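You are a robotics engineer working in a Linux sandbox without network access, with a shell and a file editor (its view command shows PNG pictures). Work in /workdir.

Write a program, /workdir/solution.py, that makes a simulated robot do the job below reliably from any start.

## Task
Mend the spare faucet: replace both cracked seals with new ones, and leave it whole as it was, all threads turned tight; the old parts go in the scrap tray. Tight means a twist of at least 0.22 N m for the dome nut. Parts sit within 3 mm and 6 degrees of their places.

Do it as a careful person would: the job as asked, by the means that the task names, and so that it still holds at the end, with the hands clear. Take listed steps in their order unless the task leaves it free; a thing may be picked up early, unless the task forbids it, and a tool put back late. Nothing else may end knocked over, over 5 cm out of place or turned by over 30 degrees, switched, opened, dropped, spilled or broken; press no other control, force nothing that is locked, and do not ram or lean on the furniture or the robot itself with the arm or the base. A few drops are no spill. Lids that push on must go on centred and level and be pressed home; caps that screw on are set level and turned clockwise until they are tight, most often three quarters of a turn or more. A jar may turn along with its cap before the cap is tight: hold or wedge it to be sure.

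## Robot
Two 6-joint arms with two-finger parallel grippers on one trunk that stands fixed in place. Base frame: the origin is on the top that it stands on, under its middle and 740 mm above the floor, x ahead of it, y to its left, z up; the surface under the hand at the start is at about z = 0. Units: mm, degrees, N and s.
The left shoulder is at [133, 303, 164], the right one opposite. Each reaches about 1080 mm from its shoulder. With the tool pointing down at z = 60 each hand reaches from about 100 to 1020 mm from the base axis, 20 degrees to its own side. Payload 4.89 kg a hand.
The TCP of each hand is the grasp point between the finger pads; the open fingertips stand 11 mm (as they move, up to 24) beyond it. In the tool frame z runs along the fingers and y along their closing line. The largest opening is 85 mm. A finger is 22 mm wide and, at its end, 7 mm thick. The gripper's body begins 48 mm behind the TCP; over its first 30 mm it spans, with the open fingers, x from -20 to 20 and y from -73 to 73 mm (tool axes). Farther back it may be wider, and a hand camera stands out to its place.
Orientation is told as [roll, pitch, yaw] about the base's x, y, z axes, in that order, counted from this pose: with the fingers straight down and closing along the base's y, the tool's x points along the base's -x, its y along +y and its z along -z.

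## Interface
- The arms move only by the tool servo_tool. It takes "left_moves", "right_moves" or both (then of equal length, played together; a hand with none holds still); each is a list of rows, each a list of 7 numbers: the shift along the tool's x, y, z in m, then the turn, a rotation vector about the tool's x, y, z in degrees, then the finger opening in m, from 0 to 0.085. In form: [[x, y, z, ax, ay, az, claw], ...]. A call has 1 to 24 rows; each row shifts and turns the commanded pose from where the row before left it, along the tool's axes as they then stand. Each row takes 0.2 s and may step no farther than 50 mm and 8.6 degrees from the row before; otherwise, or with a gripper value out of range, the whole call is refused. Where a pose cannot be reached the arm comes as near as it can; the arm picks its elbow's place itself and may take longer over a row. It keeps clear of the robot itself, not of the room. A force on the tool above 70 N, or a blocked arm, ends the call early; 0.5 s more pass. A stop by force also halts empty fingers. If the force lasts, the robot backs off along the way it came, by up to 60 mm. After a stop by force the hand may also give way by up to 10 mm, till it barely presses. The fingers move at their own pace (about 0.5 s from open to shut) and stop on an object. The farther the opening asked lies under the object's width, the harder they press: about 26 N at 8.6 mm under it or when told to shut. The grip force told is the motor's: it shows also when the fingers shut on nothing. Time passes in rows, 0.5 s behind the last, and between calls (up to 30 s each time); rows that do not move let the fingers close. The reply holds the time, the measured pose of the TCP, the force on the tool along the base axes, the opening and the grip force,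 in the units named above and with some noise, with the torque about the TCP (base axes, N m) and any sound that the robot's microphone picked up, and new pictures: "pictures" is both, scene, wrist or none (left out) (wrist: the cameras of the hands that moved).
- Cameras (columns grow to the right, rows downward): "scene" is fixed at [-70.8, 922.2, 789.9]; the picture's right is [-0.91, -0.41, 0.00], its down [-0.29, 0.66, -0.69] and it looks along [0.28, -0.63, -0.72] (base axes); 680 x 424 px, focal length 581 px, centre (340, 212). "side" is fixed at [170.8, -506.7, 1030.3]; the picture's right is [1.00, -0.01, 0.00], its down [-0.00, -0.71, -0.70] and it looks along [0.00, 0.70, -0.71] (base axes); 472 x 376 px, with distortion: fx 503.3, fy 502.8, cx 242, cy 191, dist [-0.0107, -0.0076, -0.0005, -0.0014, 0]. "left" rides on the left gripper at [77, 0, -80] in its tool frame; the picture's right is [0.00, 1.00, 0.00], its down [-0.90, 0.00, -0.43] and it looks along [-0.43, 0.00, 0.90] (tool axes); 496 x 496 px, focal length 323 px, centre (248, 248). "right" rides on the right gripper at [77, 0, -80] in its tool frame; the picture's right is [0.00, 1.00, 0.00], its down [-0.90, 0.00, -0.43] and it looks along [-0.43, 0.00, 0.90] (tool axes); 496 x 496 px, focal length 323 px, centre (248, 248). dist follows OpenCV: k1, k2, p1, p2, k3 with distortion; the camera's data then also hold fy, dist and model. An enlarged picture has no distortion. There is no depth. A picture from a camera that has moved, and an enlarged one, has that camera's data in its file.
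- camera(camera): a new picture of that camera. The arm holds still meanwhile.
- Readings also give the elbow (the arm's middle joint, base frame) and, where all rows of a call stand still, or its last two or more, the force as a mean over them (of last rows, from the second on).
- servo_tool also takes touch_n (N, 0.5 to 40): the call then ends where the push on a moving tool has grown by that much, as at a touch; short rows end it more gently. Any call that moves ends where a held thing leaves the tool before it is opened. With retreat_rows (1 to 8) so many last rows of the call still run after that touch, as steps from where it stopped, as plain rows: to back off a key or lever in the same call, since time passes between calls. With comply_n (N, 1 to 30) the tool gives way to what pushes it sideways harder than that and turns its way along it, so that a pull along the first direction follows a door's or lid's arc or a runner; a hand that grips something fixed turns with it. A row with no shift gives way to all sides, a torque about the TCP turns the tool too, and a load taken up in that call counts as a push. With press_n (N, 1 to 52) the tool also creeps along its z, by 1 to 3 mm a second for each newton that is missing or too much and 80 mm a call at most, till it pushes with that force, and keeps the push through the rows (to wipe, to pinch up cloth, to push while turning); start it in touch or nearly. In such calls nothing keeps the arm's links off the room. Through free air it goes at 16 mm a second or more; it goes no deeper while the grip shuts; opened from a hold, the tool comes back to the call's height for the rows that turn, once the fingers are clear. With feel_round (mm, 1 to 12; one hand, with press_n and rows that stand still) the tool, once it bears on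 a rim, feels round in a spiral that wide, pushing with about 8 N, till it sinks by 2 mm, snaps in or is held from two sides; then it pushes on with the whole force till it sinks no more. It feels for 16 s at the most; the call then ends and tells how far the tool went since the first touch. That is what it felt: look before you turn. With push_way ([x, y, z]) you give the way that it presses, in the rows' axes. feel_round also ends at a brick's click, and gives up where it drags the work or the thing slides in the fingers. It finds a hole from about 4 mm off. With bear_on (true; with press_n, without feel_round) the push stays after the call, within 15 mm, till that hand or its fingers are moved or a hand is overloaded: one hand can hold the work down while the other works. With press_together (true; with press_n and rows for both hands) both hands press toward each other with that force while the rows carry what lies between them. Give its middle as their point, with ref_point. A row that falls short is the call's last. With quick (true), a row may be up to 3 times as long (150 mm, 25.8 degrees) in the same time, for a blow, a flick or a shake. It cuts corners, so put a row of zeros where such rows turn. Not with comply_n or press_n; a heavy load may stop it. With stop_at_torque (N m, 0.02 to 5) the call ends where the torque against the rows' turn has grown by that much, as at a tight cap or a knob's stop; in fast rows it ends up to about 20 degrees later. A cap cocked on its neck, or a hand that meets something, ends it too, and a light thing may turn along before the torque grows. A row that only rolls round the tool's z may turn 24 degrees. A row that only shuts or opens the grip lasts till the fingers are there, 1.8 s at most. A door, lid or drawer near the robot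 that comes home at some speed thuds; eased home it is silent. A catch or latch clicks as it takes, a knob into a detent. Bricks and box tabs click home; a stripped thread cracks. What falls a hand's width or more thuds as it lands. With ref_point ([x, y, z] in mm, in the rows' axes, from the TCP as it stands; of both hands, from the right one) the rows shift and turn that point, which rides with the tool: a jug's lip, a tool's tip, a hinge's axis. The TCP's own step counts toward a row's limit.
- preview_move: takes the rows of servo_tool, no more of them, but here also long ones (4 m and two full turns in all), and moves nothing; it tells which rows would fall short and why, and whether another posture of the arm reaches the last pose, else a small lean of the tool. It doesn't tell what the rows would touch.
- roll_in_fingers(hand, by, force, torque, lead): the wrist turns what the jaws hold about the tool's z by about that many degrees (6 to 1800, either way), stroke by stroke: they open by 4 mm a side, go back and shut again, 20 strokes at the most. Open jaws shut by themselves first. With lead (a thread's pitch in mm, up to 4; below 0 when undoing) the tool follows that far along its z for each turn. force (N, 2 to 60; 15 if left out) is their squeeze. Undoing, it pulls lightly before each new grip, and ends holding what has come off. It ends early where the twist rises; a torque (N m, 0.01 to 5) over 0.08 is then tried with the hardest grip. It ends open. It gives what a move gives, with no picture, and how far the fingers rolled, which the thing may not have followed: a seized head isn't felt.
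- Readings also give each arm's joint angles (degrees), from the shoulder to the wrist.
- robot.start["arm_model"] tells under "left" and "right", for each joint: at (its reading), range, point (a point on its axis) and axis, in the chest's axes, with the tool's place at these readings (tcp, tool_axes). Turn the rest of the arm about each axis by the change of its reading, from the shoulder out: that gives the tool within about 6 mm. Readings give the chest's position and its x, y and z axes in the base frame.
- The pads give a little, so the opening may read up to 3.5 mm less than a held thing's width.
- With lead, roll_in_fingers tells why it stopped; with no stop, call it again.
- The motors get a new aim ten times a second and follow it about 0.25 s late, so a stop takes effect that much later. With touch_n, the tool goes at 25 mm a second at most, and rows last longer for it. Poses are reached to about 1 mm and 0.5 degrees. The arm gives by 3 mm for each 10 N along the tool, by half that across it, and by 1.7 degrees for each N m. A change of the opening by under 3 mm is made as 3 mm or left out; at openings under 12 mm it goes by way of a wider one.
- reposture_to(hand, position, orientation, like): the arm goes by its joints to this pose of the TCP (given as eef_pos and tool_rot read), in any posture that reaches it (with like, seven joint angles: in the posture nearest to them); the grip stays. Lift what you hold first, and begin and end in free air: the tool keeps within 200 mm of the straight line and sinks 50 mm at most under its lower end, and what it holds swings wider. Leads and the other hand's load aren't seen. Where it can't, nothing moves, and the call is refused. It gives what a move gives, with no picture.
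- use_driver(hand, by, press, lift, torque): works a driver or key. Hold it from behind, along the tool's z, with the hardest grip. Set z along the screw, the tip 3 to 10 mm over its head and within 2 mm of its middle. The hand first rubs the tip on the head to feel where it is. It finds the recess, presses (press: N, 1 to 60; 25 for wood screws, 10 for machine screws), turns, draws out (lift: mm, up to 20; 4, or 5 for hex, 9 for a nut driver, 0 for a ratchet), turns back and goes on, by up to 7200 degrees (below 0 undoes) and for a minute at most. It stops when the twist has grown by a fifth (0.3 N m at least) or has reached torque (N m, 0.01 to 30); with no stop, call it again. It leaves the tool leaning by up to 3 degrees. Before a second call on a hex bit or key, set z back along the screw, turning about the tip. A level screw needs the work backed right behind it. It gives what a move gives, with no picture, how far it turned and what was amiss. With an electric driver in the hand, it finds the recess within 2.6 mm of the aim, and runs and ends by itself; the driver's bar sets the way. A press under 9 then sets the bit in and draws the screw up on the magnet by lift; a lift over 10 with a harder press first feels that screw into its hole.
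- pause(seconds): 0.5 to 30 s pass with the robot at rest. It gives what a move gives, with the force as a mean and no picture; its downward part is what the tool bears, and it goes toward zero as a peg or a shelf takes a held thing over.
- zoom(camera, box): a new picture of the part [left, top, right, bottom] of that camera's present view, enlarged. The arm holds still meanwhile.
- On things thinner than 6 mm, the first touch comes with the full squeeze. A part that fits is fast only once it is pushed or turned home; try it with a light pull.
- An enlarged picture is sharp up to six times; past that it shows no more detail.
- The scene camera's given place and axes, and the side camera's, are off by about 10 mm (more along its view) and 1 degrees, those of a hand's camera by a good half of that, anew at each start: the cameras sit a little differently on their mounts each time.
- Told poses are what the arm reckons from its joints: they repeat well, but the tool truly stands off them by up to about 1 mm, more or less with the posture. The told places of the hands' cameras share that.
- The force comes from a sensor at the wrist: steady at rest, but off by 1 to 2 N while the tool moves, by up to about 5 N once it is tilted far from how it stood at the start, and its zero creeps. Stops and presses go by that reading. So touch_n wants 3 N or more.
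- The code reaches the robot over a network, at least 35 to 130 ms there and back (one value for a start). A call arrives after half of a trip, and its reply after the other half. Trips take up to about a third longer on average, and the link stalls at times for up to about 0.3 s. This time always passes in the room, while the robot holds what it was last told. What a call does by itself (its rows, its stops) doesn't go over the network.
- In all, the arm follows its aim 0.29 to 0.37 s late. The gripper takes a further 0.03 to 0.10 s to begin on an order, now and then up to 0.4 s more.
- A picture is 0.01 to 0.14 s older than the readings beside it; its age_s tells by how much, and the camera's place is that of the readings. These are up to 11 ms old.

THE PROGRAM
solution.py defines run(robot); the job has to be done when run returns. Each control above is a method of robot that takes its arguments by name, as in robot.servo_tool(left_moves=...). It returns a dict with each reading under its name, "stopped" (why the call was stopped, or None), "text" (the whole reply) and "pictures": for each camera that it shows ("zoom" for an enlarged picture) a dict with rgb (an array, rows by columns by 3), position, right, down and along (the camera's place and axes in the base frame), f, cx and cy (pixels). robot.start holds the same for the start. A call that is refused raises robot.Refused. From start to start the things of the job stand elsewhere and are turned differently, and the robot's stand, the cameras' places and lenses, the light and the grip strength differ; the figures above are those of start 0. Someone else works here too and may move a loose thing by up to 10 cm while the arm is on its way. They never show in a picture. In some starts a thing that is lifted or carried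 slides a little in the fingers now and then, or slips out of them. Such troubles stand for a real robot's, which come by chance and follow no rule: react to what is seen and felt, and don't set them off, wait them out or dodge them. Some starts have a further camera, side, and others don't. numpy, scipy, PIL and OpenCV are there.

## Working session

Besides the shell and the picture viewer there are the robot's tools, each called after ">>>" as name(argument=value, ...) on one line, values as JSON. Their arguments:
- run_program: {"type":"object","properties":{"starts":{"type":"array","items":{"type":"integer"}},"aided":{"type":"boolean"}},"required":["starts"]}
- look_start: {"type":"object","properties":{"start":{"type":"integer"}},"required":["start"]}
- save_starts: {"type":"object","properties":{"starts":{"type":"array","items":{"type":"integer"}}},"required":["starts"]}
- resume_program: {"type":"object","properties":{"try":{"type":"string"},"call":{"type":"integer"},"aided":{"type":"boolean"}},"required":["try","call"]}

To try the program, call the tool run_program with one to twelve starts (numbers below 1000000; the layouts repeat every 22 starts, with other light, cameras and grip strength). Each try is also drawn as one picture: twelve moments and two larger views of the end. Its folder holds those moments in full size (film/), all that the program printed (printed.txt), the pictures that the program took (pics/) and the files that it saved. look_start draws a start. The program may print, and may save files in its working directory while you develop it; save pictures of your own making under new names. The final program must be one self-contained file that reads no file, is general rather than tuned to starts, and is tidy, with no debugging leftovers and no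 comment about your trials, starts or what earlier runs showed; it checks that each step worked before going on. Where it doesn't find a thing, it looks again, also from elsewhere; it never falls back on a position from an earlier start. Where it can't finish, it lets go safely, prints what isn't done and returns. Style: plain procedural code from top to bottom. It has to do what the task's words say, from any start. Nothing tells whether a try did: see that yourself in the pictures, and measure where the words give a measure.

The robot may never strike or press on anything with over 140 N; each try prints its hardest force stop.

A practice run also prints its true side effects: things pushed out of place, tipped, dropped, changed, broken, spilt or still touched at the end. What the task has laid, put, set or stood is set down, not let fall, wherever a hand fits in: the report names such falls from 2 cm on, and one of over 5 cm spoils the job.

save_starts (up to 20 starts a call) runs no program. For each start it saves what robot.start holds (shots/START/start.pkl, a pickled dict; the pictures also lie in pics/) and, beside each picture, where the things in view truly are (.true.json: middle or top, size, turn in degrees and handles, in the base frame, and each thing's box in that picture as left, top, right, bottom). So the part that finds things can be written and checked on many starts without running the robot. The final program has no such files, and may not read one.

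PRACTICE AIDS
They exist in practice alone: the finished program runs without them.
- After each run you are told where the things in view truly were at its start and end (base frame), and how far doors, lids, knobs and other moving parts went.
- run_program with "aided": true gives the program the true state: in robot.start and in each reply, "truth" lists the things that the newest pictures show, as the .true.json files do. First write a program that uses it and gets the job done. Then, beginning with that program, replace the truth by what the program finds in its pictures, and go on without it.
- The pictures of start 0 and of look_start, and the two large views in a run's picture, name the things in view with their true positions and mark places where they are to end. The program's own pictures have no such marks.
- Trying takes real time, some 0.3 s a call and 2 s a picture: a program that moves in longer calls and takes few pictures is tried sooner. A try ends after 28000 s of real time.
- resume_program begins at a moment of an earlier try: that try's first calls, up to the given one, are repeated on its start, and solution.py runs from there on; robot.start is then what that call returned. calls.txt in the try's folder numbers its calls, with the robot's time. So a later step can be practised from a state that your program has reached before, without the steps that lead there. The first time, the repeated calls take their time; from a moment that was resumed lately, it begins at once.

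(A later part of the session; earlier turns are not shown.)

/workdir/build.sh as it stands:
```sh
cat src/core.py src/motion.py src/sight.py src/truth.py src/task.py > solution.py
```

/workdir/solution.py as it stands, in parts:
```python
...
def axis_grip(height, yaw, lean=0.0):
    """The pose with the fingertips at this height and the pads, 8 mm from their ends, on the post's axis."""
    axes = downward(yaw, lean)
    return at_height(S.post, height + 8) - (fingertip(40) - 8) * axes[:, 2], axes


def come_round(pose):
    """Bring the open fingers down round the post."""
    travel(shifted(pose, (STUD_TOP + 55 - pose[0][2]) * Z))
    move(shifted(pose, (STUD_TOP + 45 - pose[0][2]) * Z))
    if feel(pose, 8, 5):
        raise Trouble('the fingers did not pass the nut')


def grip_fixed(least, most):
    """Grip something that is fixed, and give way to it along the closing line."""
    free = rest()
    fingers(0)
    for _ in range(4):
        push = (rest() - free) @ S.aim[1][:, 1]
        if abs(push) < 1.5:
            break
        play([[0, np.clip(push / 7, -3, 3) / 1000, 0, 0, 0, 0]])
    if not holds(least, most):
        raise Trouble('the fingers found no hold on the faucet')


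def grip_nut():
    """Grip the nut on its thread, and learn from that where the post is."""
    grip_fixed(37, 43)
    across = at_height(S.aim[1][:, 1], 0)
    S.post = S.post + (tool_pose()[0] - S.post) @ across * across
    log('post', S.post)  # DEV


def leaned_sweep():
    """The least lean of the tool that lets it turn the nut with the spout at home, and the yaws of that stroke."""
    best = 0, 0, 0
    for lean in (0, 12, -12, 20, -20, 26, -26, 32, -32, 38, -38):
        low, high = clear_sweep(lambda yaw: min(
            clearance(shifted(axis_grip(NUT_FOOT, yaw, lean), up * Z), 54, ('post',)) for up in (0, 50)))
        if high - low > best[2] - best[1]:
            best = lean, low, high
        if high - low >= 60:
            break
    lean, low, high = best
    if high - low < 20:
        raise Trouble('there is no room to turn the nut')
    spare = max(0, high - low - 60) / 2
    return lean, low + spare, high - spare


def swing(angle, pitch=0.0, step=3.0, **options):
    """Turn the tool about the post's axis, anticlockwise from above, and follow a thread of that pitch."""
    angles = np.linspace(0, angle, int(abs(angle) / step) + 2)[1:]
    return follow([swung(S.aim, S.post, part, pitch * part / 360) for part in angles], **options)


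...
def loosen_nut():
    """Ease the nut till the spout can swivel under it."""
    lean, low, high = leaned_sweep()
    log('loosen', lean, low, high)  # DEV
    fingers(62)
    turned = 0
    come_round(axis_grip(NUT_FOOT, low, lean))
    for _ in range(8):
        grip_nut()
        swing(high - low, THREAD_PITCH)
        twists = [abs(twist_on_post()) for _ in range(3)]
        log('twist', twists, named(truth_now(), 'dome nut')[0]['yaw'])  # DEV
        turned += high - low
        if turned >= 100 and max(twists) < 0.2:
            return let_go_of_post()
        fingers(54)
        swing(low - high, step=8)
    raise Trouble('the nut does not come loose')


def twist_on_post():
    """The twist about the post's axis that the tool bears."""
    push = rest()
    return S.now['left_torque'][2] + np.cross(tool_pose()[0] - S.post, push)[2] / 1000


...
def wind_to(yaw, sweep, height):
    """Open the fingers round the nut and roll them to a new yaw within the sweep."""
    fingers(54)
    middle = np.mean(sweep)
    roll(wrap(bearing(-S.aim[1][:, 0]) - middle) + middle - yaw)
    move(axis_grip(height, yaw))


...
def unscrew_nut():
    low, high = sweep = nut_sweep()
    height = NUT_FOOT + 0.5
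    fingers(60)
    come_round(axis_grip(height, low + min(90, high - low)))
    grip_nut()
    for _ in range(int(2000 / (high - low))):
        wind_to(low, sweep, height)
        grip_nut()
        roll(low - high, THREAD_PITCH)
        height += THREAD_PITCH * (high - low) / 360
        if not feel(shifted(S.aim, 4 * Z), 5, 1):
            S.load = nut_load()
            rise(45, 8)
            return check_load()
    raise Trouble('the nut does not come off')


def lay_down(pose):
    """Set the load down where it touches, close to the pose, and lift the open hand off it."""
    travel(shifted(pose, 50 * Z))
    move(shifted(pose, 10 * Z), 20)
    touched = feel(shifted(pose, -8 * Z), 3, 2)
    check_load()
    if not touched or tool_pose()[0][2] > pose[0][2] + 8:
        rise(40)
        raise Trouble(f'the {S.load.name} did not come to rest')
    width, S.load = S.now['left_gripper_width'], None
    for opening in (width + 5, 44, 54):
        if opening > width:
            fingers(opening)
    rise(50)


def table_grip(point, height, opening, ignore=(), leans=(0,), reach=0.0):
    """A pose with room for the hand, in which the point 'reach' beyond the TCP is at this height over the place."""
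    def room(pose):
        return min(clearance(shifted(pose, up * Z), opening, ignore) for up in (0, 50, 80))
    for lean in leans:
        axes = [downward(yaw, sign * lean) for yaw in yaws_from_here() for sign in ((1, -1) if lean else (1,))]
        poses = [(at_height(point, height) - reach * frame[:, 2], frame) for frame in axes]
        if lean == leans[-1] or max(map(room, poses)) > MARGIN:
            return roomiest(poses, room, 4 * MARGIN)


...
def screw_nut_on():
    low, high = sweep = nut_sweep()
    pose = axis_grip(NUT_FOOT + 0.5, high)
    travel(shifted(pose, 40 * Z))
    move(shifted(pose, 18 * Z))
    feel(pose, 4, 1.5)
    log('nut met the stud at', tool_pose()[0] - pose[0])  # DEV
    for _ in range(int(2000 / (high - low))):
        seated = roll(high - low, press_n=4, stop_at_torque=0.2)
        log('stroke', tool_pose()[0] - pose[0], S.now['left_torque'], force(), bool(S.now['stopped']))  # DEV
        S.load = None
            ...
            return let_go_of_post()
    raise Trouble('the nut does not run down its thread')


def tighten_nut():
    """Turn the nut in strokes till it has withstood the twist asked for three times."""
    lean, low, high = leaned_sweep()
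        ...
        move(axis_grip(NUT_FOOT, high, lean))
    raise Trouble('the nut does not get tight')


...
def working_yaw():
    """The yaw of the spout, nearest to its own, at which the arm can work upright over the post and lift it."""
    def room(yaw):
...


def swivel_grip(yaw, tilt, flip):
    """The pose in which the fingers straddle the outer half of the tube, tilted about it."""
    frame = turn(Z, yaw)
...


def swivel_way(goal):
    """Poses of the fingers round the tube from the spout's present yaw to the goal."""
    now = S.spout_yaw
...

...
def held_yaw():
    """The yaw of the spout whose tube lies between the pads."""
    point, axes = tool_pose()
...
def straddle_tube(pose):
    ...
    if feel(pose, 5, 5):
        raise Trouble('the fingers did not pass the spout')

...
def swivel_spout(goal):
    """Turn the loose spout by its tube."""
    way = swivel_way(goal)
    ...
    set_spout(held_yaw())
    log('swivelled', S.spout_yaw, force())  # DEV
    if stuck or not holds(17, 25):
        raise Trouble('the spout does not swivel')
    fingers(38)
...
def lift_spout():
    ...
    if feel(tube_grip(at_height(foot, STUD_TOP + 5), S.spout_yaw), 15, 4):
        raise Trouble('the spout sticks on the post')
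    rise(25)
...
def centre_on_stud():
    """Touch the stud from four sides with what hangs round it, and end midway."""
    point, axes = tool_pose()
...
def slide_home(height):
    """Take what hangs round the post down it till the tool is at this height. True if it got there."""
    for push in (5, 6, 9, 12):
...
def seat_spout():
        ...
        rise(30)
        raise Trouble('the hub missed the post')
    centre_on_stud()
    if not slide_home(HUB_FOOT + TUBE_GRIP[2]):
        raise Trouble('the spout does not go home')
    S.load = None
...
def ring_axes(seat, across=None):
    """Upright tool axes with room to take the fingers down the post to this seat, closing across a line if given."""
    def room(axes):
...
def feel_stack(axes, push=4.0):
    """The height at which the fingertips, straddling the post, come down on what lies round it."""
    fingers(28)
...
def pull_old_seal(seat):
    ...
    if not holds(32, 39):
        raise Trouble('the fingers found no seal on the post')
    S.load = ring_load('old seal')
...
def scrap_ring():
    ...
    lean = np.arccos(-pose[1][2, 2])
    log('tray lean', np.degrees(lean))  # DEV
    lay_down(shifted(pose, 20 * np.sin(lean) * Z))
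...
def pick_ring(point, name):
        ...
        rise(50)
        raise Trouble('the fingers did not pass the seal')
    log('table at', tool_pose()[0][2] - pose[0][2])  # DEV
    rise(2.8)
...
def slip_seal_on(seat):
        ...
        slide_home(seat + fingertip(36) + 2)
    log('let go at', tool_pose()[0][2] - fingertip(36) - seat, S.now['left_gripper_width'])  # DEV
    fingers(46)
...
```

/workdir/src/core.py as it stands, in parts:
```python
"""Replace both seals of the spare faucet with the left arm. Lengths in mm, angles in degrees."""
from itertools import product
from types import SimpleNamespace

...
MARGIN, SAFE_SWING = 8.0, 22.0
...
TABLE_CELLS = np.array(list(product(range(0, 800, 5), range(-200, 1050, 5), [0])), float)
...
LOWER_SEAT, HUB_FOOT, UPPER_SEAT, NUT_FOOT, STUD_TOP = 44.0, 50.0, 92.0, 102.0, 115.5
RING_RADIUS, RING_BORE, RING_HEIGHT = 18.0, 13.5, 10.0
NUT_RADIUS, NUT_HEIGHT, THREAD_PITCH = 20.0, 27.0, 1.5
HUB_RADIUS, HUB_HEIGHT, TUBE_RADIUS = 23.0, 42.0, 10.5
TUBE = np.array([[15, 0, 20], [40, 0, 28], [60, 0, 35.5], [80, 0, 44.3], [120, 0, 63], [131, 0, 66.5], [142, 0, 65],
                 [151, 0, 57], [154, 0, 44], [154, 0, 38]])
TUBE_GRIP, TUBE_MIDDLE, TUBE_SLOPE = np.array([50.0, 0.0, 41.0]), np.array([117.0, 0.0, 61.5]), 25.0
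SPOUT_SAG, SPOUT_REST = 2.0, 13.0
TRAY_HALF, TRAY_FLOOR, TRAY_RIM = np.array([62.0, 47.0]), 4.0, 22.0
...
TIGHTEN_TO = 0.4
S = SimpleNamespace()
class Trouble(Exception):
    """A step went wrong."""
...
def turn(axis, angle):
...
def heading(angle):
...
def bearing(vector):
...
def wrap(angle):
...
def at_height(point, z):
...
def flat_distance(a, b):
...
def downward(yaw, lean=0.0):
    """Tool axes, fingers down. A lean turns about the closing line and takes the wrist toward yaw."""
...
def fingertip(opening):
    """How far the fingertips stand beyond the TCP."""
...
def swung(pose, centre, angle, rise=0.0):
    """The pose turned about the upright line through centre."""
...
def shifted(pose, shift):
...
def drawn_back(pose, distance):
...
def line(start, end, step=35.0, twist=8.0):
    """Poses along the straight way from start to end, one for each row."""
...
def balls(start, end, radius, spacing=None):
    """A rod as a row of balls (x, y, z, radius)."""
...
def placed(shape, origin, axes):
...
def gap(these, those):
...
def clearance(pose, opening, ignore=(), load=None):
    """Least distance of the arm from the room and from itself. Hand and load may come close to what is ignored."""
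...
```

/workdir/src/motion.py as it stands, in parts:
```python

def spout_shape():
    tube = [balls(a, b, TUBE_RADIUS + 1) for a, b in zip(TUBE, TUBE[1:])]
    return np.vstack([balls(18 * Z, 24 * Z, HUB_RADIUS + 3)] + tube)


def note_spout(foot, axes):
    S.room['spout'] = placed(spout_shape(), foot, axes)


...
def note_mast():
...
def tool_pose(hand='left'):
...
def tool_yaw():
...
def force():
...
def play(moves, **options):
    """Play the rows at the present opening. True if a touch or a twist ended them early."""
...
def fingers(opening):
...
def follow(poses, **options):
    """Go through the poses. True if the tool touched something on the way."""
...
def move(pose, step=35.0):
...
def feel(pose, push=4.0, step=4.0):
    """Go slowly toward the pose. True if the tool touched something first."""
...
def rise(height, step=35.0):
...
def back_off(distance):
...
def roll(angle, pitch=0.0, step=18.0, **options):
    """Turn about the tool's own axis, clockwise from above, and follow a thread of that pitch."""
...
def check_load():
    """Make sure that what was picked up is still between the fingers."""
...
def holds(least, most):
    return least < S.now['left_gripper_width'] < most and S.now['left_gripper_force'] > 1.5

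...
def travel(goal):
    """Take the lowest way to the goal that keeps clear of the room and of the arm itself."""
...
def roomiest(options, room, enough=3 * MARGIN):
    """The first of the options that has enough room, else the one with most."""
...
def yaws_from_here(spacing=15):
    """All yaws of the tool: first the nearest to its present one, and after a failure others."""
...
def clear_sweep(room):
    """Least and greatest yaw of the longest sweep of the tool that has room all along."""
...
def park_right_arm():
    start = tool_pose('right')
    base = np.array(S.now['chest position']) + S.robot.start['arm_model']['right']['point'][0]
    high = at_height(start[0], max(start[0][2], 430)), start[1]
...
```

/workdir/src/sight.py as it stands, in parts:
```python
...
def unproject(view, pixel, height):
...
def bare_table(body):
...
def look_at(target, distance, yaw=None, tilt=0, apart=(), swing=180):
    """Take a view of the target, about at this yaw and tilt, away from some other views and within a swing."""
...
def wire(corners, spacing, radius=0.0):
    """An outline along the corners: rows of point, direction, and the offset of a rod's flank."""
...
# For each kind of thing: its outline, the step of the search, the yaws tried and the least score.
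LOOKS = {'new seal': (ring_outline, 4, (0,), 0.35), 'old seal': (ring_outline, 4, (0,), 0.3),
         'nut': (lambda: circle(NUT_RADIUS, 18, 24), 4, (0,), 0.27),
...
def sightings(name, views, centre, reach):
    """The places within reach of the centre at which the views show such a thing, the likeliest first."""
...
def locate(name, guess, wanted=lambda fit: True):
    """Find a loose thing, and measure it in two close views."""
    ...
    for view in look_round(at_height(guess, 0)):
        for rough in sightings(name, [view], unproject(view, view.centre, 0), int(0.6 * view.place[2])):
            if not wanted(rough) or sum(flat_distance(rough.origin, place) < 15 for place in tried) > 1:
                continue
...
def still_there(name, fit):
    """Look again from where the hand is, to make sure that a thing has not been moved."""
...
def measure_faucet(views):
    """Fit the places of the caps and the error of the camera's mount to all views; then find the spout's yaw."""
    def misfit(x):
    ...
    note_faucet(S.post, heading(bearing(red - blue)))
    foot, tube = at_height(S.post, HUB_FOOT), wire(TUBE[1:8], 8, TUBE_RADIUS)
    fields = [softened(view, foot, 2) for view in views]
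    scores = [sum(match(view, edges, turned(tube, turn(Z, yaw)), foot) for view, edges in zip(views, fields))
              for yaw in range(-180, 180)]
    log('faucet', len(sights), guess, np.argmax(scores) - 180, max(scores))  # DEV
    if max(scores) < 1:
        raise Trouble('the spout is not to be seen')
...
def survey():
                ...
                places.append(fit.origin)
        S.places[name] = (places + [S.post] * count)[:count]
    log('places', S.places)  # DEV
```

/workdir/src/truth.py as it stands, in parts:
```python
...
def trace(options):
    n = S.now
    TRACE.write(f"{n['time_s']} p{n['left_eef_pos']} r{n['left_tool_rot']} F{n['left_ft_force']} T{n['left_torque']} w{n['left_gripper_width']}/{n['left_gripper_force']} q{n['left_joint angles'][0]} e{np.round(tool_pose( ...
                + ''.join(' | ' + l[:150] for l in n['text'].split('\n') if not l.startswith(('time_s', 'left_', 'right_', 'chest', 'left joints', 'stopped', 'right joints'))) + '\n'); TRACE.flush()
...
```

```bash
cd /workdir && cat > src/dev.py <<'EOF'


# ---- DEV
import pickle
np.set_printoptions(precision=1, suppress=True, linewidth=200)
TRACE = open('trace.txt', 'w')
def plain(v):
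    if isinstance(v, (float, np.floating)): return '%.2f' % v
    if isinstance(v, np.ndarray): return str(np.round(v, 1).tolist())
    if isinstance(v, (list, tuple)): return '[' + ', '.join(map(plain, v)) + ']'
    if isinstance(v, dict): return '{' + ', '.join(f'{k}: {plain(x)}' for k, x in v.items()) + '}'
    return str(v)
def log(*a):
    TRACE.write('# ' + ' '.join(map(plain, a)) + '\n'); TRACE.flush()
def trace(options):
    n = S.now
    TRACE.write(f"{n['time_s']} p{n['left_eef_pos']} r{n['left_tool_rot']} F{n['left_ft_force']} T{n['left_torque']} w{n['left_gripper_width']}/{n['left_gripper_force']} q{n['left_joint angles'][0]} e{np.round(tool_pose()[0] - S.aim[0], 1).tolist()} {options or ''} {(n['stopped'] or '')[:70]}"
                + ''.join(' | ' + l[:150] for l in n['text'].split('\n') if not l.startswith(('time_s', 'left_', 'right_', 'chest', 'left joints', 'stopped', 'right joints'))) + '\n'); TRACE.flush()
def named(T, name):
    return [t for t in T if t['name'] == name]
KEPT = []
def keep(reply):
    picture = {k: v for k, v in reply['pictures']['left'].items() if k != 'rgb'}
    KEPT.append(dict(picture=picture, pose=tool_pose(), opening=S.now['left_gripper_width'], truth=reply.get('truth', []),
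                     mount=S.mount_error.copy(), room=dict(S.room), time=S.now['time_s']))
    pickle.dump(KEPT, open('views.pkl', 'wb'))
    log('view', len(KEPT) - 1, tool_pose()[0])
TRUE_NAMES = {'new seal': 'seal', 'old seal': 'cracked seal', 'nut': 'dome nut', 'spout': 'swivel spout', 'tray': 'fix scrap'}
def true_place(name, near):
    T = [t for k in KEPT[-2:] for t in named(k['truth'], TRUE_NAMES[name])]
    if not T: return ''
    t = min(T, key=lambda t: flat_distance(t.get('centre', t.get('top')), near))
    return 'TRUE', t.get('centre', t.get('top')), t['yaw'], t.get('tilt')
EOF
git init -q . 2>/dev/null; rm -rf .git; rm src/truth.py
echo 'cat src/core.py src/motion.py src/sight.py src/dev.py src/task.py > solution.py' > build.sh
echo 'cat src/core.py src/motion.py src/sight.py src/dev.py src/task.py src/exp0.py src/exp1.py > solution.py' > bexp.sh
cat > src/task.py <<'EOF'


# ---------------------------------------------------------------- carrying and setting down

def nut_load():
    """A load has a range of widths, a shape in the tool frame, a footprint, and the tool's pose when it rests."""
    return SimpleNamespace(name='nut', widths=(37, 43), shape=np.array([[0, 0, 10, NUT_RADIUS + 2]]),
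                           footprint=np.array([[0, 0, 10, 45.0]]), rest=(23.5 * Z, downward(0)))


def ring_load(name, resting=(24 * Z, downward(0))):
    return SimpleNamespace(name=name, widths=(10, 39), shape=np.array([[s * 10, 0, 20, 13] for s in (-1, 1)]),
                           footprint=np.array([[0, 0, 10, 32.0]]), rest=resting)


def spout_load():
    return SimpleNamespace(name='spout', widths=(17, 25),
                           shape=placed(spout_shape(), -downward(0) @ TUBE_GRIP, downward(0)),
                           footprint=balls([0, 0, 10], [150, 0, 10], 35),
                           rest=tube_grip(resting_foot((0, 0)), 0, SPOUT_REST))


def note_loose(name, spot, yaw):
    """Remember where a thing lies on the table."""
    S.places[name].append(spot)
    if name == 'nut':
        S.room[name] = np.array([[*at_height(spot, 12), NUT_RADIUS + 3]])
    elif name == 'spout':
        S.room[name] = placed(spout_shape(), resting_foot(spot), spout_axes(yaw, SPOUT_REST))
    elif name == 'tray':
        corners = [spot + turn(Z, yaw) @ [x * TRAY_HALF[0], y * TRAY_HALF[1], 14]
                   for x, y in ((1, 1), (1, -1), (-1, -1), (-1, 1), (1, 1))]
        S.room[name] = np.vstack([balls(a, b, 8) for a, b in zip(corners, corners[1:])])


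def find(name, wanted=lambda fit: True):
    """Look for a loose thing, beginning where it was last known to be."""
    fit = locate(name, S.places[name].pop() if S.places[name] else S.post, wanted)
    note_loose(name, fit.origin, fit.yaw)
    return fit


def release():
    width, S.load = S.now['left_gripper_width'], None
    for opening in (width + 5, max(44, width + 12)):
        fingers(opening)


def lay_down(pose):
    """Set the load down where it touches, close to the pose, and lift the open hand off it."""
    travel(shifted(pose, 50 * Z))
    move(shifted(pose, 24 * Z), 20)
    touched = feel(shifted(pose, 8 * Z), 4, 4) or feel(shifted(pose, -8 * Z), 3, 2)
    check_load()
    if not touched or tool_pose()[0][2] > pose[0][2] + 8:
        rise(40)
        raise Trouble(f'the {S.load.name} did not come to rest')
    release()
    rise(50)


def park():
    """Set the load down on bare table near the faucet, where the hand has room to take it up again."""
    def grip(spot, yaw):
        return swung(shifted(load.rest, spot), spot, yaw)

    def room(option):
        body = placed(load.footprint, option[0], turn(Z, option[1]))
        apart = gap(body, things) - 15
        if apart < MARGIN or not bare_table(body):
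            return -1
        upright = swung((option[0] + load.rest[0][2] * Z, downward(0)), *option)
        return min(apart, *(clearance(shifted(pose, up * Z), 60) for pose in (grip(*option), upright) for up in (0, 60)))
    load, yaws = S.load, yaws_from_here(30)
    things = np.vstack(list(S.room.values()) + [[[*place, 35]] for place in S.places['new seal']])
    spot, yaw = roomiest([(S.post + reach * heading(way), yaw) for reach in range(140, 400, 30)
                          for way in range(105, -106, -15) for yaw in yaws], room, 50)
    log('park', load.name, spot, yaw)  # DEV
    S.bare[np.linalg.norm(TABLE_CELLS - spot, axis=1) < 25] = False
    lay_down(grip(spot, yaw))
    note_loose(load.name, spot, yaw)


def table_grip(point, height, opening, ignore=(), leans=(0,), reach=0.0):
    """A pose with room for the hand, in which the point 'reach' beyond the TCP is at this height over the place."""
    def room(pose):
        return min(clearance(shifted(pose, up * Z), opening, ignore) for up in (0, 50, 80))
    for lean in leans:
        axes = [downward(yaw, sign * lean) for yaw in yaws_from_here() for sign in ((1, -1) if lean else (1,))]
        poses = [(at_height(point, height) - reach * frame[:, 2], frame) for frame in axes]
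        if lean == leans[-1] or max(map(room, poses)) > MARGIN:
            return roomiest(poses, room, 4 * MARGIN)


def lift_load(load, step):
    """Lift what the fingers have closed on."""
    S.load = load
    S.room.pop(load.name, None)
    del S.places[load.name][-1:]
    check_load()
    rise(50, step)
    check_load()


def get_clear():
    """After a mishap, set down what is held and take the open hand out of the way."""
    for _ in range(3):
        with suppress(Trouble, S.robot.Refused):
            check_load()
            if S.load:
                rise(max(0, STUD_TOP + 70 - S.aim[0][2]), 8)
                park()
    with suppress(Trouble, S.robot.Refused):
        if S.load:
            S.places[S.load.name].append(at_height(S.aim[0], 0))
            feel((at_height(S.aim[0], 15), S.aim[1]), 4, 5)
    with suppress(Trouble, S.robot.Refused):
        if S.opening < 38:
            release()
        if S.aim[0][2] < 200:
            back_off(50)


# ---------------------------------------------------------------- at the post

def axis_grip(height, yaw, lean=0.0):
    """The pose with the fingertips at this height and the pads, 8 mm from their ends, on the post's axis."""
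    axes = downward(yaw, lean)
    return at_height(S.post, height + 8) - (fingertip(40) - 8) * axes[:, 2], axes


def ring_axes(seat, across=None):
    """Upright tool axes with room to take the fingers down the post to this seat, closing across a line if given."""
    def room(axes):
        return min(clearance((at_height(S.post, height), axes), 46, ('post', 'faucet'))
                   for height in (seat + 21, seat + 50, STUD_TOP + 50))
    options = [downward(yaw) for yaw in yaws_from_here()]
    if across is not None:
        options.sort(key=lambda axes: abs(axes[:, 1] @ across))
    outward = np.cross(Z, heading(bearing(S.post - S.shoulder)))
    return roomiest([turn(outward, lean) @ axes for lean in (0, 2, 4) for axes in options], room, 14)


def come_over(pose):
    travel(shifted(pose, (STUD_TOP + 55 - pose[0][2]) * Z))
    move(shifted(pose, (STUD_TOP + 45 - pose[0][2]) * Z))


def come_round(pose):
    """Bring the open fingers down round the post."""
    come_over(pose)
    if feel(pose, 8, 5):
        raise Trouble('the fingers did not pass down the post')


def leave_post():
    move((at_height(S.aim[0], STUD_TOP + 55), S.aim[1]))


def feel_stack(seat, push=4.0):
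    """The height at which the fingertips, straddling the post, come down on what lies round it."""
    fingers(29)
    feel((at_height(S.post, seat - 5 + fingertip(29)), S.aim[1]), push, 4)
    height = tool_pose()[0][2] - fingertip(29)
    log('stack', height)  # DEV
    rise(5)
    return height


def stack_height(seat):
    """How high the parts on the post reach, where that is not below the seat."""
    come_over((S.post, ring_axes(seat)))
    height = feel_stack(seat)
    leave_post()
    return height


def grip_fixed(least, most):
    """Grip something that is fixed, and give way to it along the closing line."""
    free = rest()
    fingers(0)
    for _ in range(4):
        push = (rest() - free) @ S.aim[1][:, 1]
        if abs(push) < 1.5:
            break
        play([[0, np.clip(push / 7, -3, 3) / 1000, 0, 0, 0, 0]])
    if not holds(least, most):
        raise Trouble('the fingers found no hold on the faucet')


def centre_on_stud():
    """Touch the stud from four sides with what hangs round it, and end midway."""
    point, axes = tool_pose()
    for way in (axes[:, 1], axes[:, 0]):
        ends = []
        for side in (1, -1):
            feel((point + side * 7 * way, axes), 3, 1)
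            ends.append((tool_pose()[0] - point) @ way)
        log('probe', ends)  # DEV
        point = point + np.mean(ends) * way
        move((point, axes), 2)


def slide_home(height):
    """Take what hangs round the post down it till the tool is at this height. True if it got there."""
    for push in (5, 6, 9, 12):
        feel((at_height(S.aim[0], height - 3), S.aim[1]), push, 3.5)
        log('slid to', tool_pose()[0][2] - height)  # DEV
        if tool_pose()[0][2] < height + 3.5:
            return True
        rise(3)
        centre_on_stud()
    return False


# ---------------------------------------------------------------- the nut

def grip_nut():
    """Grip the nut on its thread, and learn from that where the post is."""
    grip_fixed(37, 43)
    across = at_height(S.aim[1][:, 1], 0)
    S.post = S.post + (tool_pose()[0] - S.post) @ across * across
    log('post', S.post)  # DEV


def leaned_sweep():
    """The least lean of the tool that lets it turn the nut with the spout at home, and the yaws of that stroke."""
    best = 0, 0, 0
    for lean in (0, 12, -12, 20, -20, 26, -26, 32, -32, 38, -38):
        low, high = clear_sweep(lambda yaw: min(
            clearance(shifted(axis_grip(NUT_FOOT, yaw, lean), up * Z), 54, ('post',)) for up in (0, 50)))
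        if high - low > best[2] - best[1]:
            best = lean, low, high
        if high - low >= 60:
            break
    lean, low, high = best
    if high - low < 20:
        raise Trouble('there is no room to turn the nut')
    spare = max(0, high - low - 60) / 2
    return lean, low + spare, high - spare


def swing(angle, pitch=0.0, step=3.0, **options):
    """Turn the tool about the post's axis, anticlockwise from above, and follow a thread of that pitch."""
    angles = np.linspace(0, angle, int(abs(angle) / step) + 2)[1:]
    return follow([swung(S.aim, S.post, part, pitch * part / 360) for part in angles], **options)


def twist_on_post():
    """The twist about the post's axis that the tool bears."""
    push = rest()
    return S.now['left_torque'][2] + np.cross(tool_pose()[0] - S.post, push)[2] / 1000


def loosen_nut():
    """Ease the nut till the spout can swivel under it."""
    lean, low, high = leaned_sweep()
    log('loosen', lean, low, high)  # DEV
    fingers(62)
    turned = 0
    come_round(axis_grip(NUT_FOOT, low, lean))
    for _ in range(8):
        grip_nut()
        swing(high - low, THREAD_PITCH)
        twists = [abs(twist_on_post()) for _ in range(3)]
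        log('twist', twists)  # DEV
        turned += high - low
        fingers(54)
        if turned >= 100 and max(twists) < 0.2:
            return leave_post()
        swing(low - high, step=8)
    raise Trouble('the nut does not come loose')


def nut_sweep():
    """The range of yaws in which the upright hand can turn the nut."""
    low, high = clear_sweep(lambda yaw: clearance(axis_grip(NUT_FOOT + 1, yaw), 54, ('post',)))
    spare = max(0, high - low - 216) / 2
    if high - low < 40:
        raise Trouble('there is no room to turn the nut')
    return low + spare, high - spare


def wind_to(yaw, sweep, height):
    """Open the fingers round the nut and roll them to a new yaw within the sweep."""
    fingers(54)
    middle = np.mean(sweep)
    roll(wrap(tool_yaw() - middle) + middle - yaw)
    move(axis_grip(height, yaw))


def unscrew_nut():
    low, high = sweep = nut_sweep()
    height = NUT_FOOT + 0.5
    fingers(60)
    come_round(axis_grip(height, low + min(90, high - low)))
    grip_nut()
    for _ in range(int(2000 / (high - low))):
        wind_to(low, sweep, height)
        grip_nut()
        roll(low - high, THREAD_PITCH)
        height += THREAD_PITCH * (high - low) / 360
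        if not feel(shifted(S.aim, 4 * Z), 5, 1):
            return lift_load(nut_load(), 8)
    raise Trouble('the nut does not come off')


def take_nut_off():
    if stack_height(UPPER_SEAT) > STUD_TOP:
        unscrew_nut()
        park()
    else:
        find('nut')


def fetch_nut():
    """Take the nut from the table, with a first grip across the second to bring it to the middle of the pads."""
    def room(yaws):
        return min(clearance((at_height(fit.origin, height), downward(yaw)), 60, ('nut',))
                   for yaw in np.linspace(*yaws, 5) for height in (23.5, 85))
    fingers(60)
    fit = find('nut')
    first, second = roomiest([(yaw, yaw + way) for way in (90, -90, 60, -60, 0) for yaw in yaws_from_here()], room)
    pose = at_height(fit.origin, 23.5), downward(first)
    travel(shifted(pose, 60 * Z))
    still_there('nut', fit)
    move(shifted(pose, 30 * Z))
    if feel(pose, 5, 5):
        raise Trouble('the fingers did not pass the nut')
    fingers(36)
    fingers(60)
    roll(first - second)
    fingers(25)
    lift_load(nut_load(), 15)


def screw_nut_on():
    low, high = sweep = nut_sweep()
    pose = axis_grip(NUT_FOOT + 0.5, high)
    travel(shifted(pose, 40 * Z))
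    move(shifted(pose, 18 * Z))
    feel(pose, 4, 1.5)
    log('nut met the stud at', tool_pose()[0] - pose[0])  # DEV
    check_load()
    if tool_pose()[0][2] > pose[0][2] + 10:
        raise Trouble('the nut does not go over the stud')
    S.load = None
    for _ in range(int(2000 / (high - low))):
        seated = roll(high - low, press_n=4, stop_at_torque=0.2)
        log('stroke', tool_pose()[0] - pose[0], S.now['left_torque'], force(), bool(S.now['stopped']))  # DEV
        wind_to(low if seated else high, sweep, max(tool_pose()[0][2] - fingertip(40), NUT_FOOT + 0.5))
        fingers(0)
        if seated:
            roll(-min(high - low, 80), THREAD_PITCH)
            fingers(54)
            return leave_post()
    raise Trouble('the nut does not run down its thread')


def put_nut_on():
    """Run the nut down its thread, and ease it again so that the spout can swivel."""
    if S.failures and stack_height(UPPER_SEAT) > STUD_TOP:
        take_nut_off()
    fetch_nut()
    screw_nut_on()
    if abs(stack_height(UPPER_SEAT) - NUT_TOUCH) > 300:
        raise Trouble('the nut does not sit on its seal')


def tighten_nut():
    """Turn the nut in strokes till it has withstood the twist asked for three times."""
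    lean, low, high = leaned_sweep()
    fingers(54)
    come_round(axis_grip(NUT_FOOT, high, lean))
    firm = 0
    for _ in range(int(600 / (high - low))):
        grip_nut()
        resisted = swing(low - high, stop_at_torque=TIGHTEN_TO)
        left = wrap(tool_yaw() - low)
        log('tighten', resisted, left, force())  # DEV
        if resisted:
            swing(-left)
        firm += resisted
        log('  then', [twist_on_post() for _ in range(3)])  # DEV
        fingers(54)
        if firm == 3:
            return leave_post()
        swing(high - low, step=8)
        move(axis_grip(NUT_FOOT, high, lean))
    raise Trouble('the nut does not get tight')


# ---------------------------------------------------------------- the spout

def spout_axes(yaw, dip=0.0):
    return turn(Z, yaw) @ turn(Y, dip)


def resting_foot(spot):
    return at_height(spot, HUB_RADIUS * np.sin(np.radians(SPOUT_REST)))


def tube_grip(foot, yaw, dip=0.0):
    axes = spout_axes(yaw, dip)
    return foot + axes @ TUBE_GRIP, axes @ downward(0)


def working_yaw():
    """The yaw of the spout, nearest to its own, at which the arm can work upright over the post and lift it."""
    def room(yaw):
        set_spout(yaw)
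        over = np.sort([clearance(axis_grip(UPPER_SEAT, way), 54, ('post', 'spout')) for way in range(0, 360, 30)])
        del S.room['spout']
        lifts = [clearance(tube_grip(at_height(S.post, HUB_FOOT + up), yaw), 40, ('post', 'faucet'),
                           spout_load().shape) for up in (0, 45, 90)]
        return min(over[6], *lifts)
    now = S.spout_yaw
    try:
        return roomiest([S.home + side * offset for offset in range(0, 100, 6) for side in (1, -1)], room, 16)
    finally:
        set_spout(now)


def swivel_grip(yaw, tilt, flip):
    """The pose in which the fingers straddle the outer half of the tube, tilted about it."""
    frame = turn(Z, yaw)
    axes = frame @ turn(Y, -TUBE_SLOPE) @ turn(X, tilt) @ downward(flip)
    return at_height(S.post, HUB_FOOT) + frame @ TUBE_MIDDLE - 10 * axes[:, 2], axes


def swivel_way(goal):
    """Poses of the fingers round the tube from the spout's present yaw to the goal."""
    now = S.spout_yaw
    yaws = np.linspace(now, now + wrap(goal - now), int(abs(wrap(goal - now)) / 3) + 2)

    def way(first, last, flip):
        return [swivel_grip(yaw, tilt, flip) for yaw, tilt in zip(yaws, np.linspace(first, last, len(yaws)))]

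    def room(option):
        poses, least = way(*option), []
        for index, back in [(0, 50), (-1, 50), (-1, 0)] + [(index, 0) for index in range(0, len(poses), 3)]:
            set_spout(yaws[index])
            least.append(clearance(drawn_back(poses[index], back), 38, ('spout',)))
        set_spout(now)
        return min(least)
    tilts = range(-48, 49, 8)
    options = [(first, last, flip) for first in tilts for last in tilts for flip in (0, 180)
               if abs(first - last) <= abs(yaws[-1] - now)]
    option = roomiest(sorted(options, key=lambda option: abs(option[0]) + abs(option[1])), room, 16)
    log('swivel', now, goal, option, room(option))  # DEV
    return way(*option)


def held_yaw():
    """The yaw of the spout whose tube lies between the pads."""
    point, axes = tool_pose()
    centre = point + 10 * axes[:, 2] - at_height(S.post, HUB_FOOT)
    return bearing(centre + axes[:, 2] * (TUBE_MIDDLE[2] - centre[2]) / axes[2, 2])


def look_at_spout():
    measure_spout([look_at(S.post + 70 * Z, 300, yaw, tilt) for yaw, tilt in ((0, 15), (-90, 15), (180, -15))])


def straddle_tube(pose):
    fingers(38)
    travel(drawn_back(pose, 50))
    move(drawn_back(pose, 32))
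    if feel(pose, 5, 5):
        raise Trouble('the fingers did not pass the spout')


def feel_spout():
    """The exact yaw of the spout, felt while the nut holds it."""
    if S.failures:
        look_at_spout()
    straddle_tube(swivel_way(S.spout_yaw)[0])
    grip_fixed(17, 25)
    set_spout(held_yaw())
    log('felt', S.spout_yaw)  # DEV
    fingers(38)
    back_off(50)
    return S.spout_yaw


def swivel_spout(goal):
    """Turn the loose spout by its tube."""
    if S.failures:
        look_at_spout()
    way = swivel_way(goal)
    straddle_tube(way[0])
    fingers(24)
    del S.room['spout']
    try:
        stuck = follow(way[1:], touch_n=20)
        fingers(18)
    finally:
        set_spout(held_yaw())
    log('swivelled', S.spout_yaw, force())  # DEV
    if stuck or not holds(17, 25):
        raise Trouble('the spout does not swivel')
    fingers(38)
    back_off(50)


def grip_tube(pose):
    """From above the pose, come down astride the tube and grip it."""
    move(shifted(pose, 35 * Z))
    if feel(pose, 5, 5):
        raise Trouble('the fingers did not pass the spout')
    fingers(0)
    if not holds(*spout_load().widths):
        raise Trouble('the fingers found no hold on the spout')


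def take_spout_off():
    if S.failures:
        if stack_height(UPPER_SEAT) < UPPER_SEAT - 3:
            return find('spout')
        look_at_spout()
    foot = at_height(S.post, HUB_FOOT)
    pose = tube_grip(foot, S.spout_yaw, SPOUT_SAG)
    fingers(44)
    travel(shifted(pose, 70 * Z))
    grip_tube(pose)
    del S.room['spout']
    S.load = spout_load()
    move(tube_grip(foot + 1.5 * Z, S.spout_yaw), 1)
    if feel(tube_grip(at_height(foot, STUD_TOP + 5), S.spout_yaw), 15, 4):
        check_load()
        raise Trouble('the spout sticks on the post')
    rise(25)
    check_load()
    park()


def fetch_spout():
    fingers(54)
    fit = find('spout')
    pose = tube_grip(resting_foot(fit.origin), fit.yaw, SPOUT_REST)
    travel(shifted(pose, 70 * Z))
    still_there('spout', fit)
    grip_tube(pose)
    lift_load(spout_load(), 10)


def put_spout_on():
    if S.failures and stack_height(UPPER_SEAT) > UPPER_SEAT - 3:
        take_spout_off()
    fetch_spout()
    over = tube_grip(at_height(S.post, STUD_TOP + 6), S.spout_yaw)
    travel(shifted(over, 25 * Z))
    move(over, 15)
    move(over)
    if feel(shifted(over, -19 * Z), 3, 1.5):
        raise Trouble('the hub missed the post')
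    centre_on_stud()
    if not slide_home(HUB_FOOT + TUBE_GRIP[2]):
        raise Trouble('the spout does not go home')
    check_load()
    S.load = None
    set_spout(S.spout_yaw)
    fingers(44)
    rise(75)


# ---------------------------------------------------------------- the seals

def pick_ring(name, wanted=lambda fit: True):
    """Take a seal from the table by its outside."""
    fingers(48)
    fit = find(name, wanted)
    pose = table_grip(fit.origin, 5, 48, (), (0, 15, 25, 35, 45), fingertip(30) - 5)
    pose = shifted(pose, 11 * np.hypot(*pose[1][:2, 2]) * Z)
    travel(shifted(pose, 75 * Z))
    still_there(name, fit)
    move(shifted(pose, 18 * Z), 25)
    if feel(shifted(pose, -6 * Z), 3, 2) and tool_pose()[0][2] > pose[0][2] + 4:
        raise Trouble('the fingers did not pass the seal')
    log('table at', tool_pose()[0][2] - pose[0][2], 'lean', np.degrees(np.arccos(-pose[1][2, 2])))  # DEV
    rise(2.8)
    fingers(22.5)
    lift_load(ring_load(name, swung(shifted(S.aim, -fit.origin), 0 * Z, -tool_yaw())), 20)


def pick_ring_upright(name, wanted=lambda fit: True):
    """A seal that only a leaning hand can reach is first carried to where there is more room."""
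    for _ in range(3):
        pick_ring(name, wanted)
        if S.load.rest[1][2, 2] < -0.99:
            return
        park()
    raise Trouble(f'the {name} cannot be taken from above')


def in_tray(tray, point):
    return np.all(np.abs((point - tray.origin) @ turn(Z, tray.yaw))[:2] < TRAY_HALF - 8)


def find_tray():
    """The tray, with the places of the old seals in it."""
    tray = find('tray')
    tray.seals = [fit.origin for fit in sightings('old seal', tray.views, tray.origin, 60) if in_tray(tray, fit.origin)]
    log('in tray', tray.seals)  # DEV
    return tray


def lay_in_tray(tray):
    """Set the seal down in the tray, beside what lies there and away from the arm's base."""
    spots = [tray.origin + turn(Z, tray.yaw) @ [x, y, 0] for x in (-23, 23) for y in (-6, 6)]
    spot = max(spots, key=lambda spot: (min([40] + [flat_distance(spot, seal) for seal in tray.seals]),
                                        flat_distance(spot, S.shoulder)))
    pose = table_grip(spot, TRAY_FLOOR + RING_HEIGHT / 2, 44, ('tray',), (0, 12, 22, 32, 42), fingertip(18) - 1)
    log('tray lean', np.degrees(np.arccos(-pose[1][2, 2])))  # DEV
    S.places['old seal'] = [spot]
    lay_down(shifted(pose, 20 * np.hypot(*pose[1][:2, 2]) * Z))


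def pull_old_seal(seat):
    """Pull the cracked seal off the post and carry it to the tray."""
    foot = stack_height(seat) - RING_HEIGHT if S.failures else seat
    if foot < seat - RING_HEIGHT / 2:
        return
    tray, axes = find_tray(), ring_axes(seat)
    fingers(46)
    come_round((at_height(S.post, max(foot, seat) + 0.3 + fingertip(36)), axes))
    fingers(0)
    if not holds(32, 39):
        raise Trouble('the fingers found no seal on the post')
    S.load = ring_load('old seal')
    move((at_height(S.post, STUD_TOP + 12), axes), 8)
    follow(line(S.aim, (at_height(S.post, STUD_TOP + 32), axes), 3))
    leave_post()
    check_load()
    lay_in_tray(tray)


def gather_old_seals(count):
    """Make sure that so many old seals lie in the tray, and fetch any that has got elsewhere."""
    for _ in range(count + 1):
        tray = find_tray()
        if len(tray.seals) >= count:
            return
        pick_ring_upright('old seal', lambda fit: not in_tray(tray, fit.origin))
        lay_in_tray(tray)
    raise Trouble('an old seal is not in the tray')


def slip_seal_on(seat):
    """Let the squeezed seal round itself on the stud, and take it down to its seat."""
    over = at_height(S.post, STUD_TOP + fingertip(22) + 5), ring_axes(seat)
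    travel(shifted(over, 35 * Z))
    move(over, 18)
    check_load()
    S.load = None
    for opening, depth in ((22.5, 14), (26.5, 17), (30, 20)):
        S.opening = opening
        feel(shifted(over, -depth * Z), 20, 2.5)
        log('wedge', S.now['left_gripper_width'], S.now['left_gripper_force'], force(), bool(S.now['stopped']))  # DEV
        if S.now['left_gripper_width'] > 32:
            break
    return push_seal_down(seat)


def push_seal_down(seat):
    """Slide the seal between the fingers down the post, and tell how high its top then stands."""
    fingers(30.5)
    if holds(32, 39):
        slide_home(seat + fingertip(36) + 2)
    log('let go at', tool_pose()[0][2] - fingertip(36) - seat, S.now['left_gripper_width'])  # DEV
    fingers(46)
    rise(16)
    top = feel_stack(seat, 8)
    fingers(50)
    leave_post()
    return top


def fit_new_seal(seat):
    top = stack_height(seat) if S.failures else seat
    if top < seat + RING_HEIGHT / 2:
        pick_ring_upright('new seal')
        top = slip_seal_on(seat)
    for _ in range(5):
        if top < seat + RING_HEIGHT / 2:
            S.places['new seal'].append(S.post)
            raise Trouble('the new seal missed the post')
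        if top < seat + RING_HEIGHT + 2.5:
            return
        fingers(50)
        come_round((at_height(S.post, top - RING_HEIGHT + fingertip(36)), ring_axes(seat, S.aim[1][:, 1])))
        top = push_seal_down(seat)
    raise Trouble('the new seal does not go home')


# ---------------------------------------------------------------- the job

def note_spout_home():
    S.home = feel_spout()


def swing_spout_aside():
    """The spout at home bars the arm's way over the post, so it is swivelled aside under the eased nut."""
    loosen_nut()
    swivel_spout(working_yaw())


def close_faucet():
    """Swivel the spout back to where it was, and tighten the nut on it."""
    if S.failures:
        look_at_spout()
        loosen_nut()
    swivel_spout(S.home + 1)
    tighten_nut()
    if abs(wrap(feel_spout() - S.home)) > 3.5:
        raise Trouble('the spout turned with the nut')


JOB = (('get the arms ready', unfold_left_arm), ('look over the table', survey), ('find the scrap tray', find_tray),
       ('note where the spout points', note_spout_home), ('ease the dome nut', swing_spout_aside),
       ('take the dome nut off', take_nut_off),
       ('pull the upper cracked seal', lambda: pull_old_seal(UPPER_SEAT)), ('scrap it', lambda: gather_old_seals(1)),
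       ('take the spout off', take_spout_off),
       ('pull the lower cracked seal', lambda: pull_old_seal(LOWER_SEAT)), ('scrap it', lambda: gather_old_seals(2)),
       ('fit the lower new seal', lambda: fit_new_seal(LOWER_SEAT)), ('put the spout on', put_spout_on),
       ('fit the upper new seal', lambda: fit_new_seal(UPPER_SEAT)), ('put the dome nut on', put_nut_on),
       ('tighten the dome nut', close_faucet), ('check the scrap tray', lambda: gather_old_seals(2)))


def attempt(name, step):
    """Do a step, and begin it anew after a mishap. True if it worked."""
    for failures in range(5):
        S.failures = failures
        log('==', name, failures, S.now['time_s'])  # DEV
        try:
            step()
            return True
        except (Trouble, S.robot.Refused) as trouble:
            print(f'Trying to {name}: {trouble}')
            log('TROUBLE', trouble, tool_pose()[0])  # DEV
            get_clear()
    return False


def run(robot):
    S.robot, S.now, S.opening, S.load = robot, robot.start, 85.0, None
    S.room, S.places, S.views = {}, defaultdict(list), []
    S.mount_error, S.bare = np.zeros(6), np.zeros(len(TABLE_CELLS), bool)
    S.shoulder = np.add(robot.start['chest position'], robot.start['arm_model']['left']['point'][0])
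    S.aim = tool_pose()
    note_mast()
    park_right_arm()
    for index, (name, step) in enumerate(JOB):
        if not attempt(name, step):
            print('Not done:', '; '.join(name for name, _ in JOB[index:]))
            return
    print('The faucet is mended.')
EOF
python - <<'EOF'
import re
def sub(f,a,b):
    s=open(f).read(); assert s.count(a)==1,(f,a,s.count(a)); open(f,'w').write(s.replace(a,b))
sub('src/core.py','from itertools import product\n','from collections import defaultdict\nfrom contextlib import suppress\nfrom itertools import product\n')
sub('src/core.py','NUT_RADIUS, NUT_HEIGHT, THREAD_PITCH = 20.0, 27.0, 1.5','NUT_RADIUS, NUT_HEIGHT, NUT_TOUCH, THREAD_PITCH = 20.0, 27.0, 125.0, 1.5')
sub('src/motion.py','''def spout_shape():
    tube = [balls(a, b, TUBE_RADIUS + 1) for a, b in zip(TUBE, TUBE[1:])]
    return np.vstack([balls(18 * Z, 24 * Z, HUB_RADIUS + 3)] + tube)


def note_spout(foot, axes):
    S.room['spout'] = placed(spout_shape(), foot, axes)
''','''def tube_shape():
    return np.vstack([balls(a, b, TUBE_RADIUS + 1) for a, b in zip(TUBE, TUBE[1:])])


def spout_shape():
    return np.vstack([balls(18 * Z, 24 * Z, HUB_RADIUS + 3), tube_shape()])


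def set_spout(yaw):
    """Note that the spout is on the post, at this yaw."""
    S.spout_yaw = yaw
    S.room['spout'] = placed(tube_shape(), at_height(S.post, HUB_FOOT), turn(Z, yaw))
''')
sub('src/sight.py','''    foot, tube = at_height(S.post, HUB_FOOT), wire(TUBE[1:8], 8, TUBE_RADIUS)
''','''    log('faucet', len(sights), guess)  # DEV
    measure_spout(views)


def measure_spout(views):
    """Find the yaw of the spout on its post."""
    foot, tube = at_height(S.post, HUB_FOOT), wire(TUBE[1:8], 8, TUBE_RADIUS)
''')
sub('src/sight.py',"log('faucet', len(sights), guess, np.argmax(scores) - 180, max(scores))","log('spout', np.argmax(scores) - 180, max(scores), len(views))")
sub('src/sight.py',"if max(scores) < 1:","if max(scores) < 0.1 * len(views):")
sub('src/sight.py','''"""Fit the places of the caps and the error of the camera's mount to all views; then find the spout's yaw."""''','''"""Fit the places of the caps and the error of the camera's mount to all views."""''')
sub('src/sight.py',"S.places[name] = (places + [S.post] * count)[:count]","S.places[name] = places[:count][::-1]")
sub('src/sight.py','''        for rough in sightings(name, [view], unproject(view, view.centre, 0), int(0.6 * view.place[2])):
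''','''        found = sightings(name, [view], unproject(view, view.centre, 0), int(0.6 * view.place[2]))
        for rough in sorted(found, key=lambda fit: flat_distance(fit.origin, guess) > 25):
''')
EOF
sh build.sh && python -c "import ast;ast.parse(open('solution.py').read())" && rm -f trace.txt; ls runs/051_start39/pics | tail -4
```

```text
225_left.json
225_left.png
227_left.json
227_left.png
```

>>> run_program(starts=[2], aided=true)

```text
start 2: the program ran to its end; ended at 913 s after 521 calls; force stops 0; side effects: none; picture: runs/055_start2/film.png
truly, at the start (base frame, mm): seal middle [391.0, 203.0, 5.0], turned -143.0 degrees; swivel spout middle [226.0, 455.0, 89.0], turned -114.0 degrees; seal middle [360.0, 386.0, 5.0], turned -31.0 degrees; dome nut middle [255.0, 520.0, 115.0], turned -90.0 degrees; cracked seal middle [255.0, 520.0, 97.0], turned -90.0 degrees; fix scrap top [147.0, 213.0, 4.0], turned -99.0 degrees; leaflet middle [571.0, 267.0, 133.0], turned -83.0 degrees; spares block middle [250.0, 45.0, 10.0], turned -90.0 degrees
truly, at the end (base frame, mm): seal middle [256.0, 520.0, 97.0], turned 138.0 degrees; swivel spout middle [226.0, 455.0, 89.0], turned -114.0 degrees; seal middle [255.0, 520.0, 49.0], turned -58.0 degrees; dome nut middle [255.0, 520.0, 115.0], turned -9.0 degrees; cracked seal middle [157.0, 236.0, 9.0], turned -163.0 degrees; cracked seal middle [149.0, 190.0, 9.0], turned -35.0 degrees; fix scrap top [147.0, 213.0, 4.0], turned -99.0 degrees; scrap tray middle [147.0, 213.0, 11.0], turned -99.0 degrees; spares block middle [250.0, 45.0, 10.0], turned -90.0 degrees; leaflet middle [571.0, 267.0, 133.0], turned -83.0 degrees; seedling pot middle [313.0, -335.0, 24.0], turned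 -90.0 degrees; seedling pot middle [313.0, -255.0, 24.0], turned -90.0 degrees; pot deck middle [435.0, -325.0, 13.0], turned -90.0 degrees; seedling pot middle [240.0, -375.0, 24.0], turned -90.0 degrees; seedling pot middle [240.0, -295.0, 24.0], turned -90.0 degrees; vent cap middle [315.0, -175.0, 8.0], turned -90.0 degrees
The faucet is mended.
```

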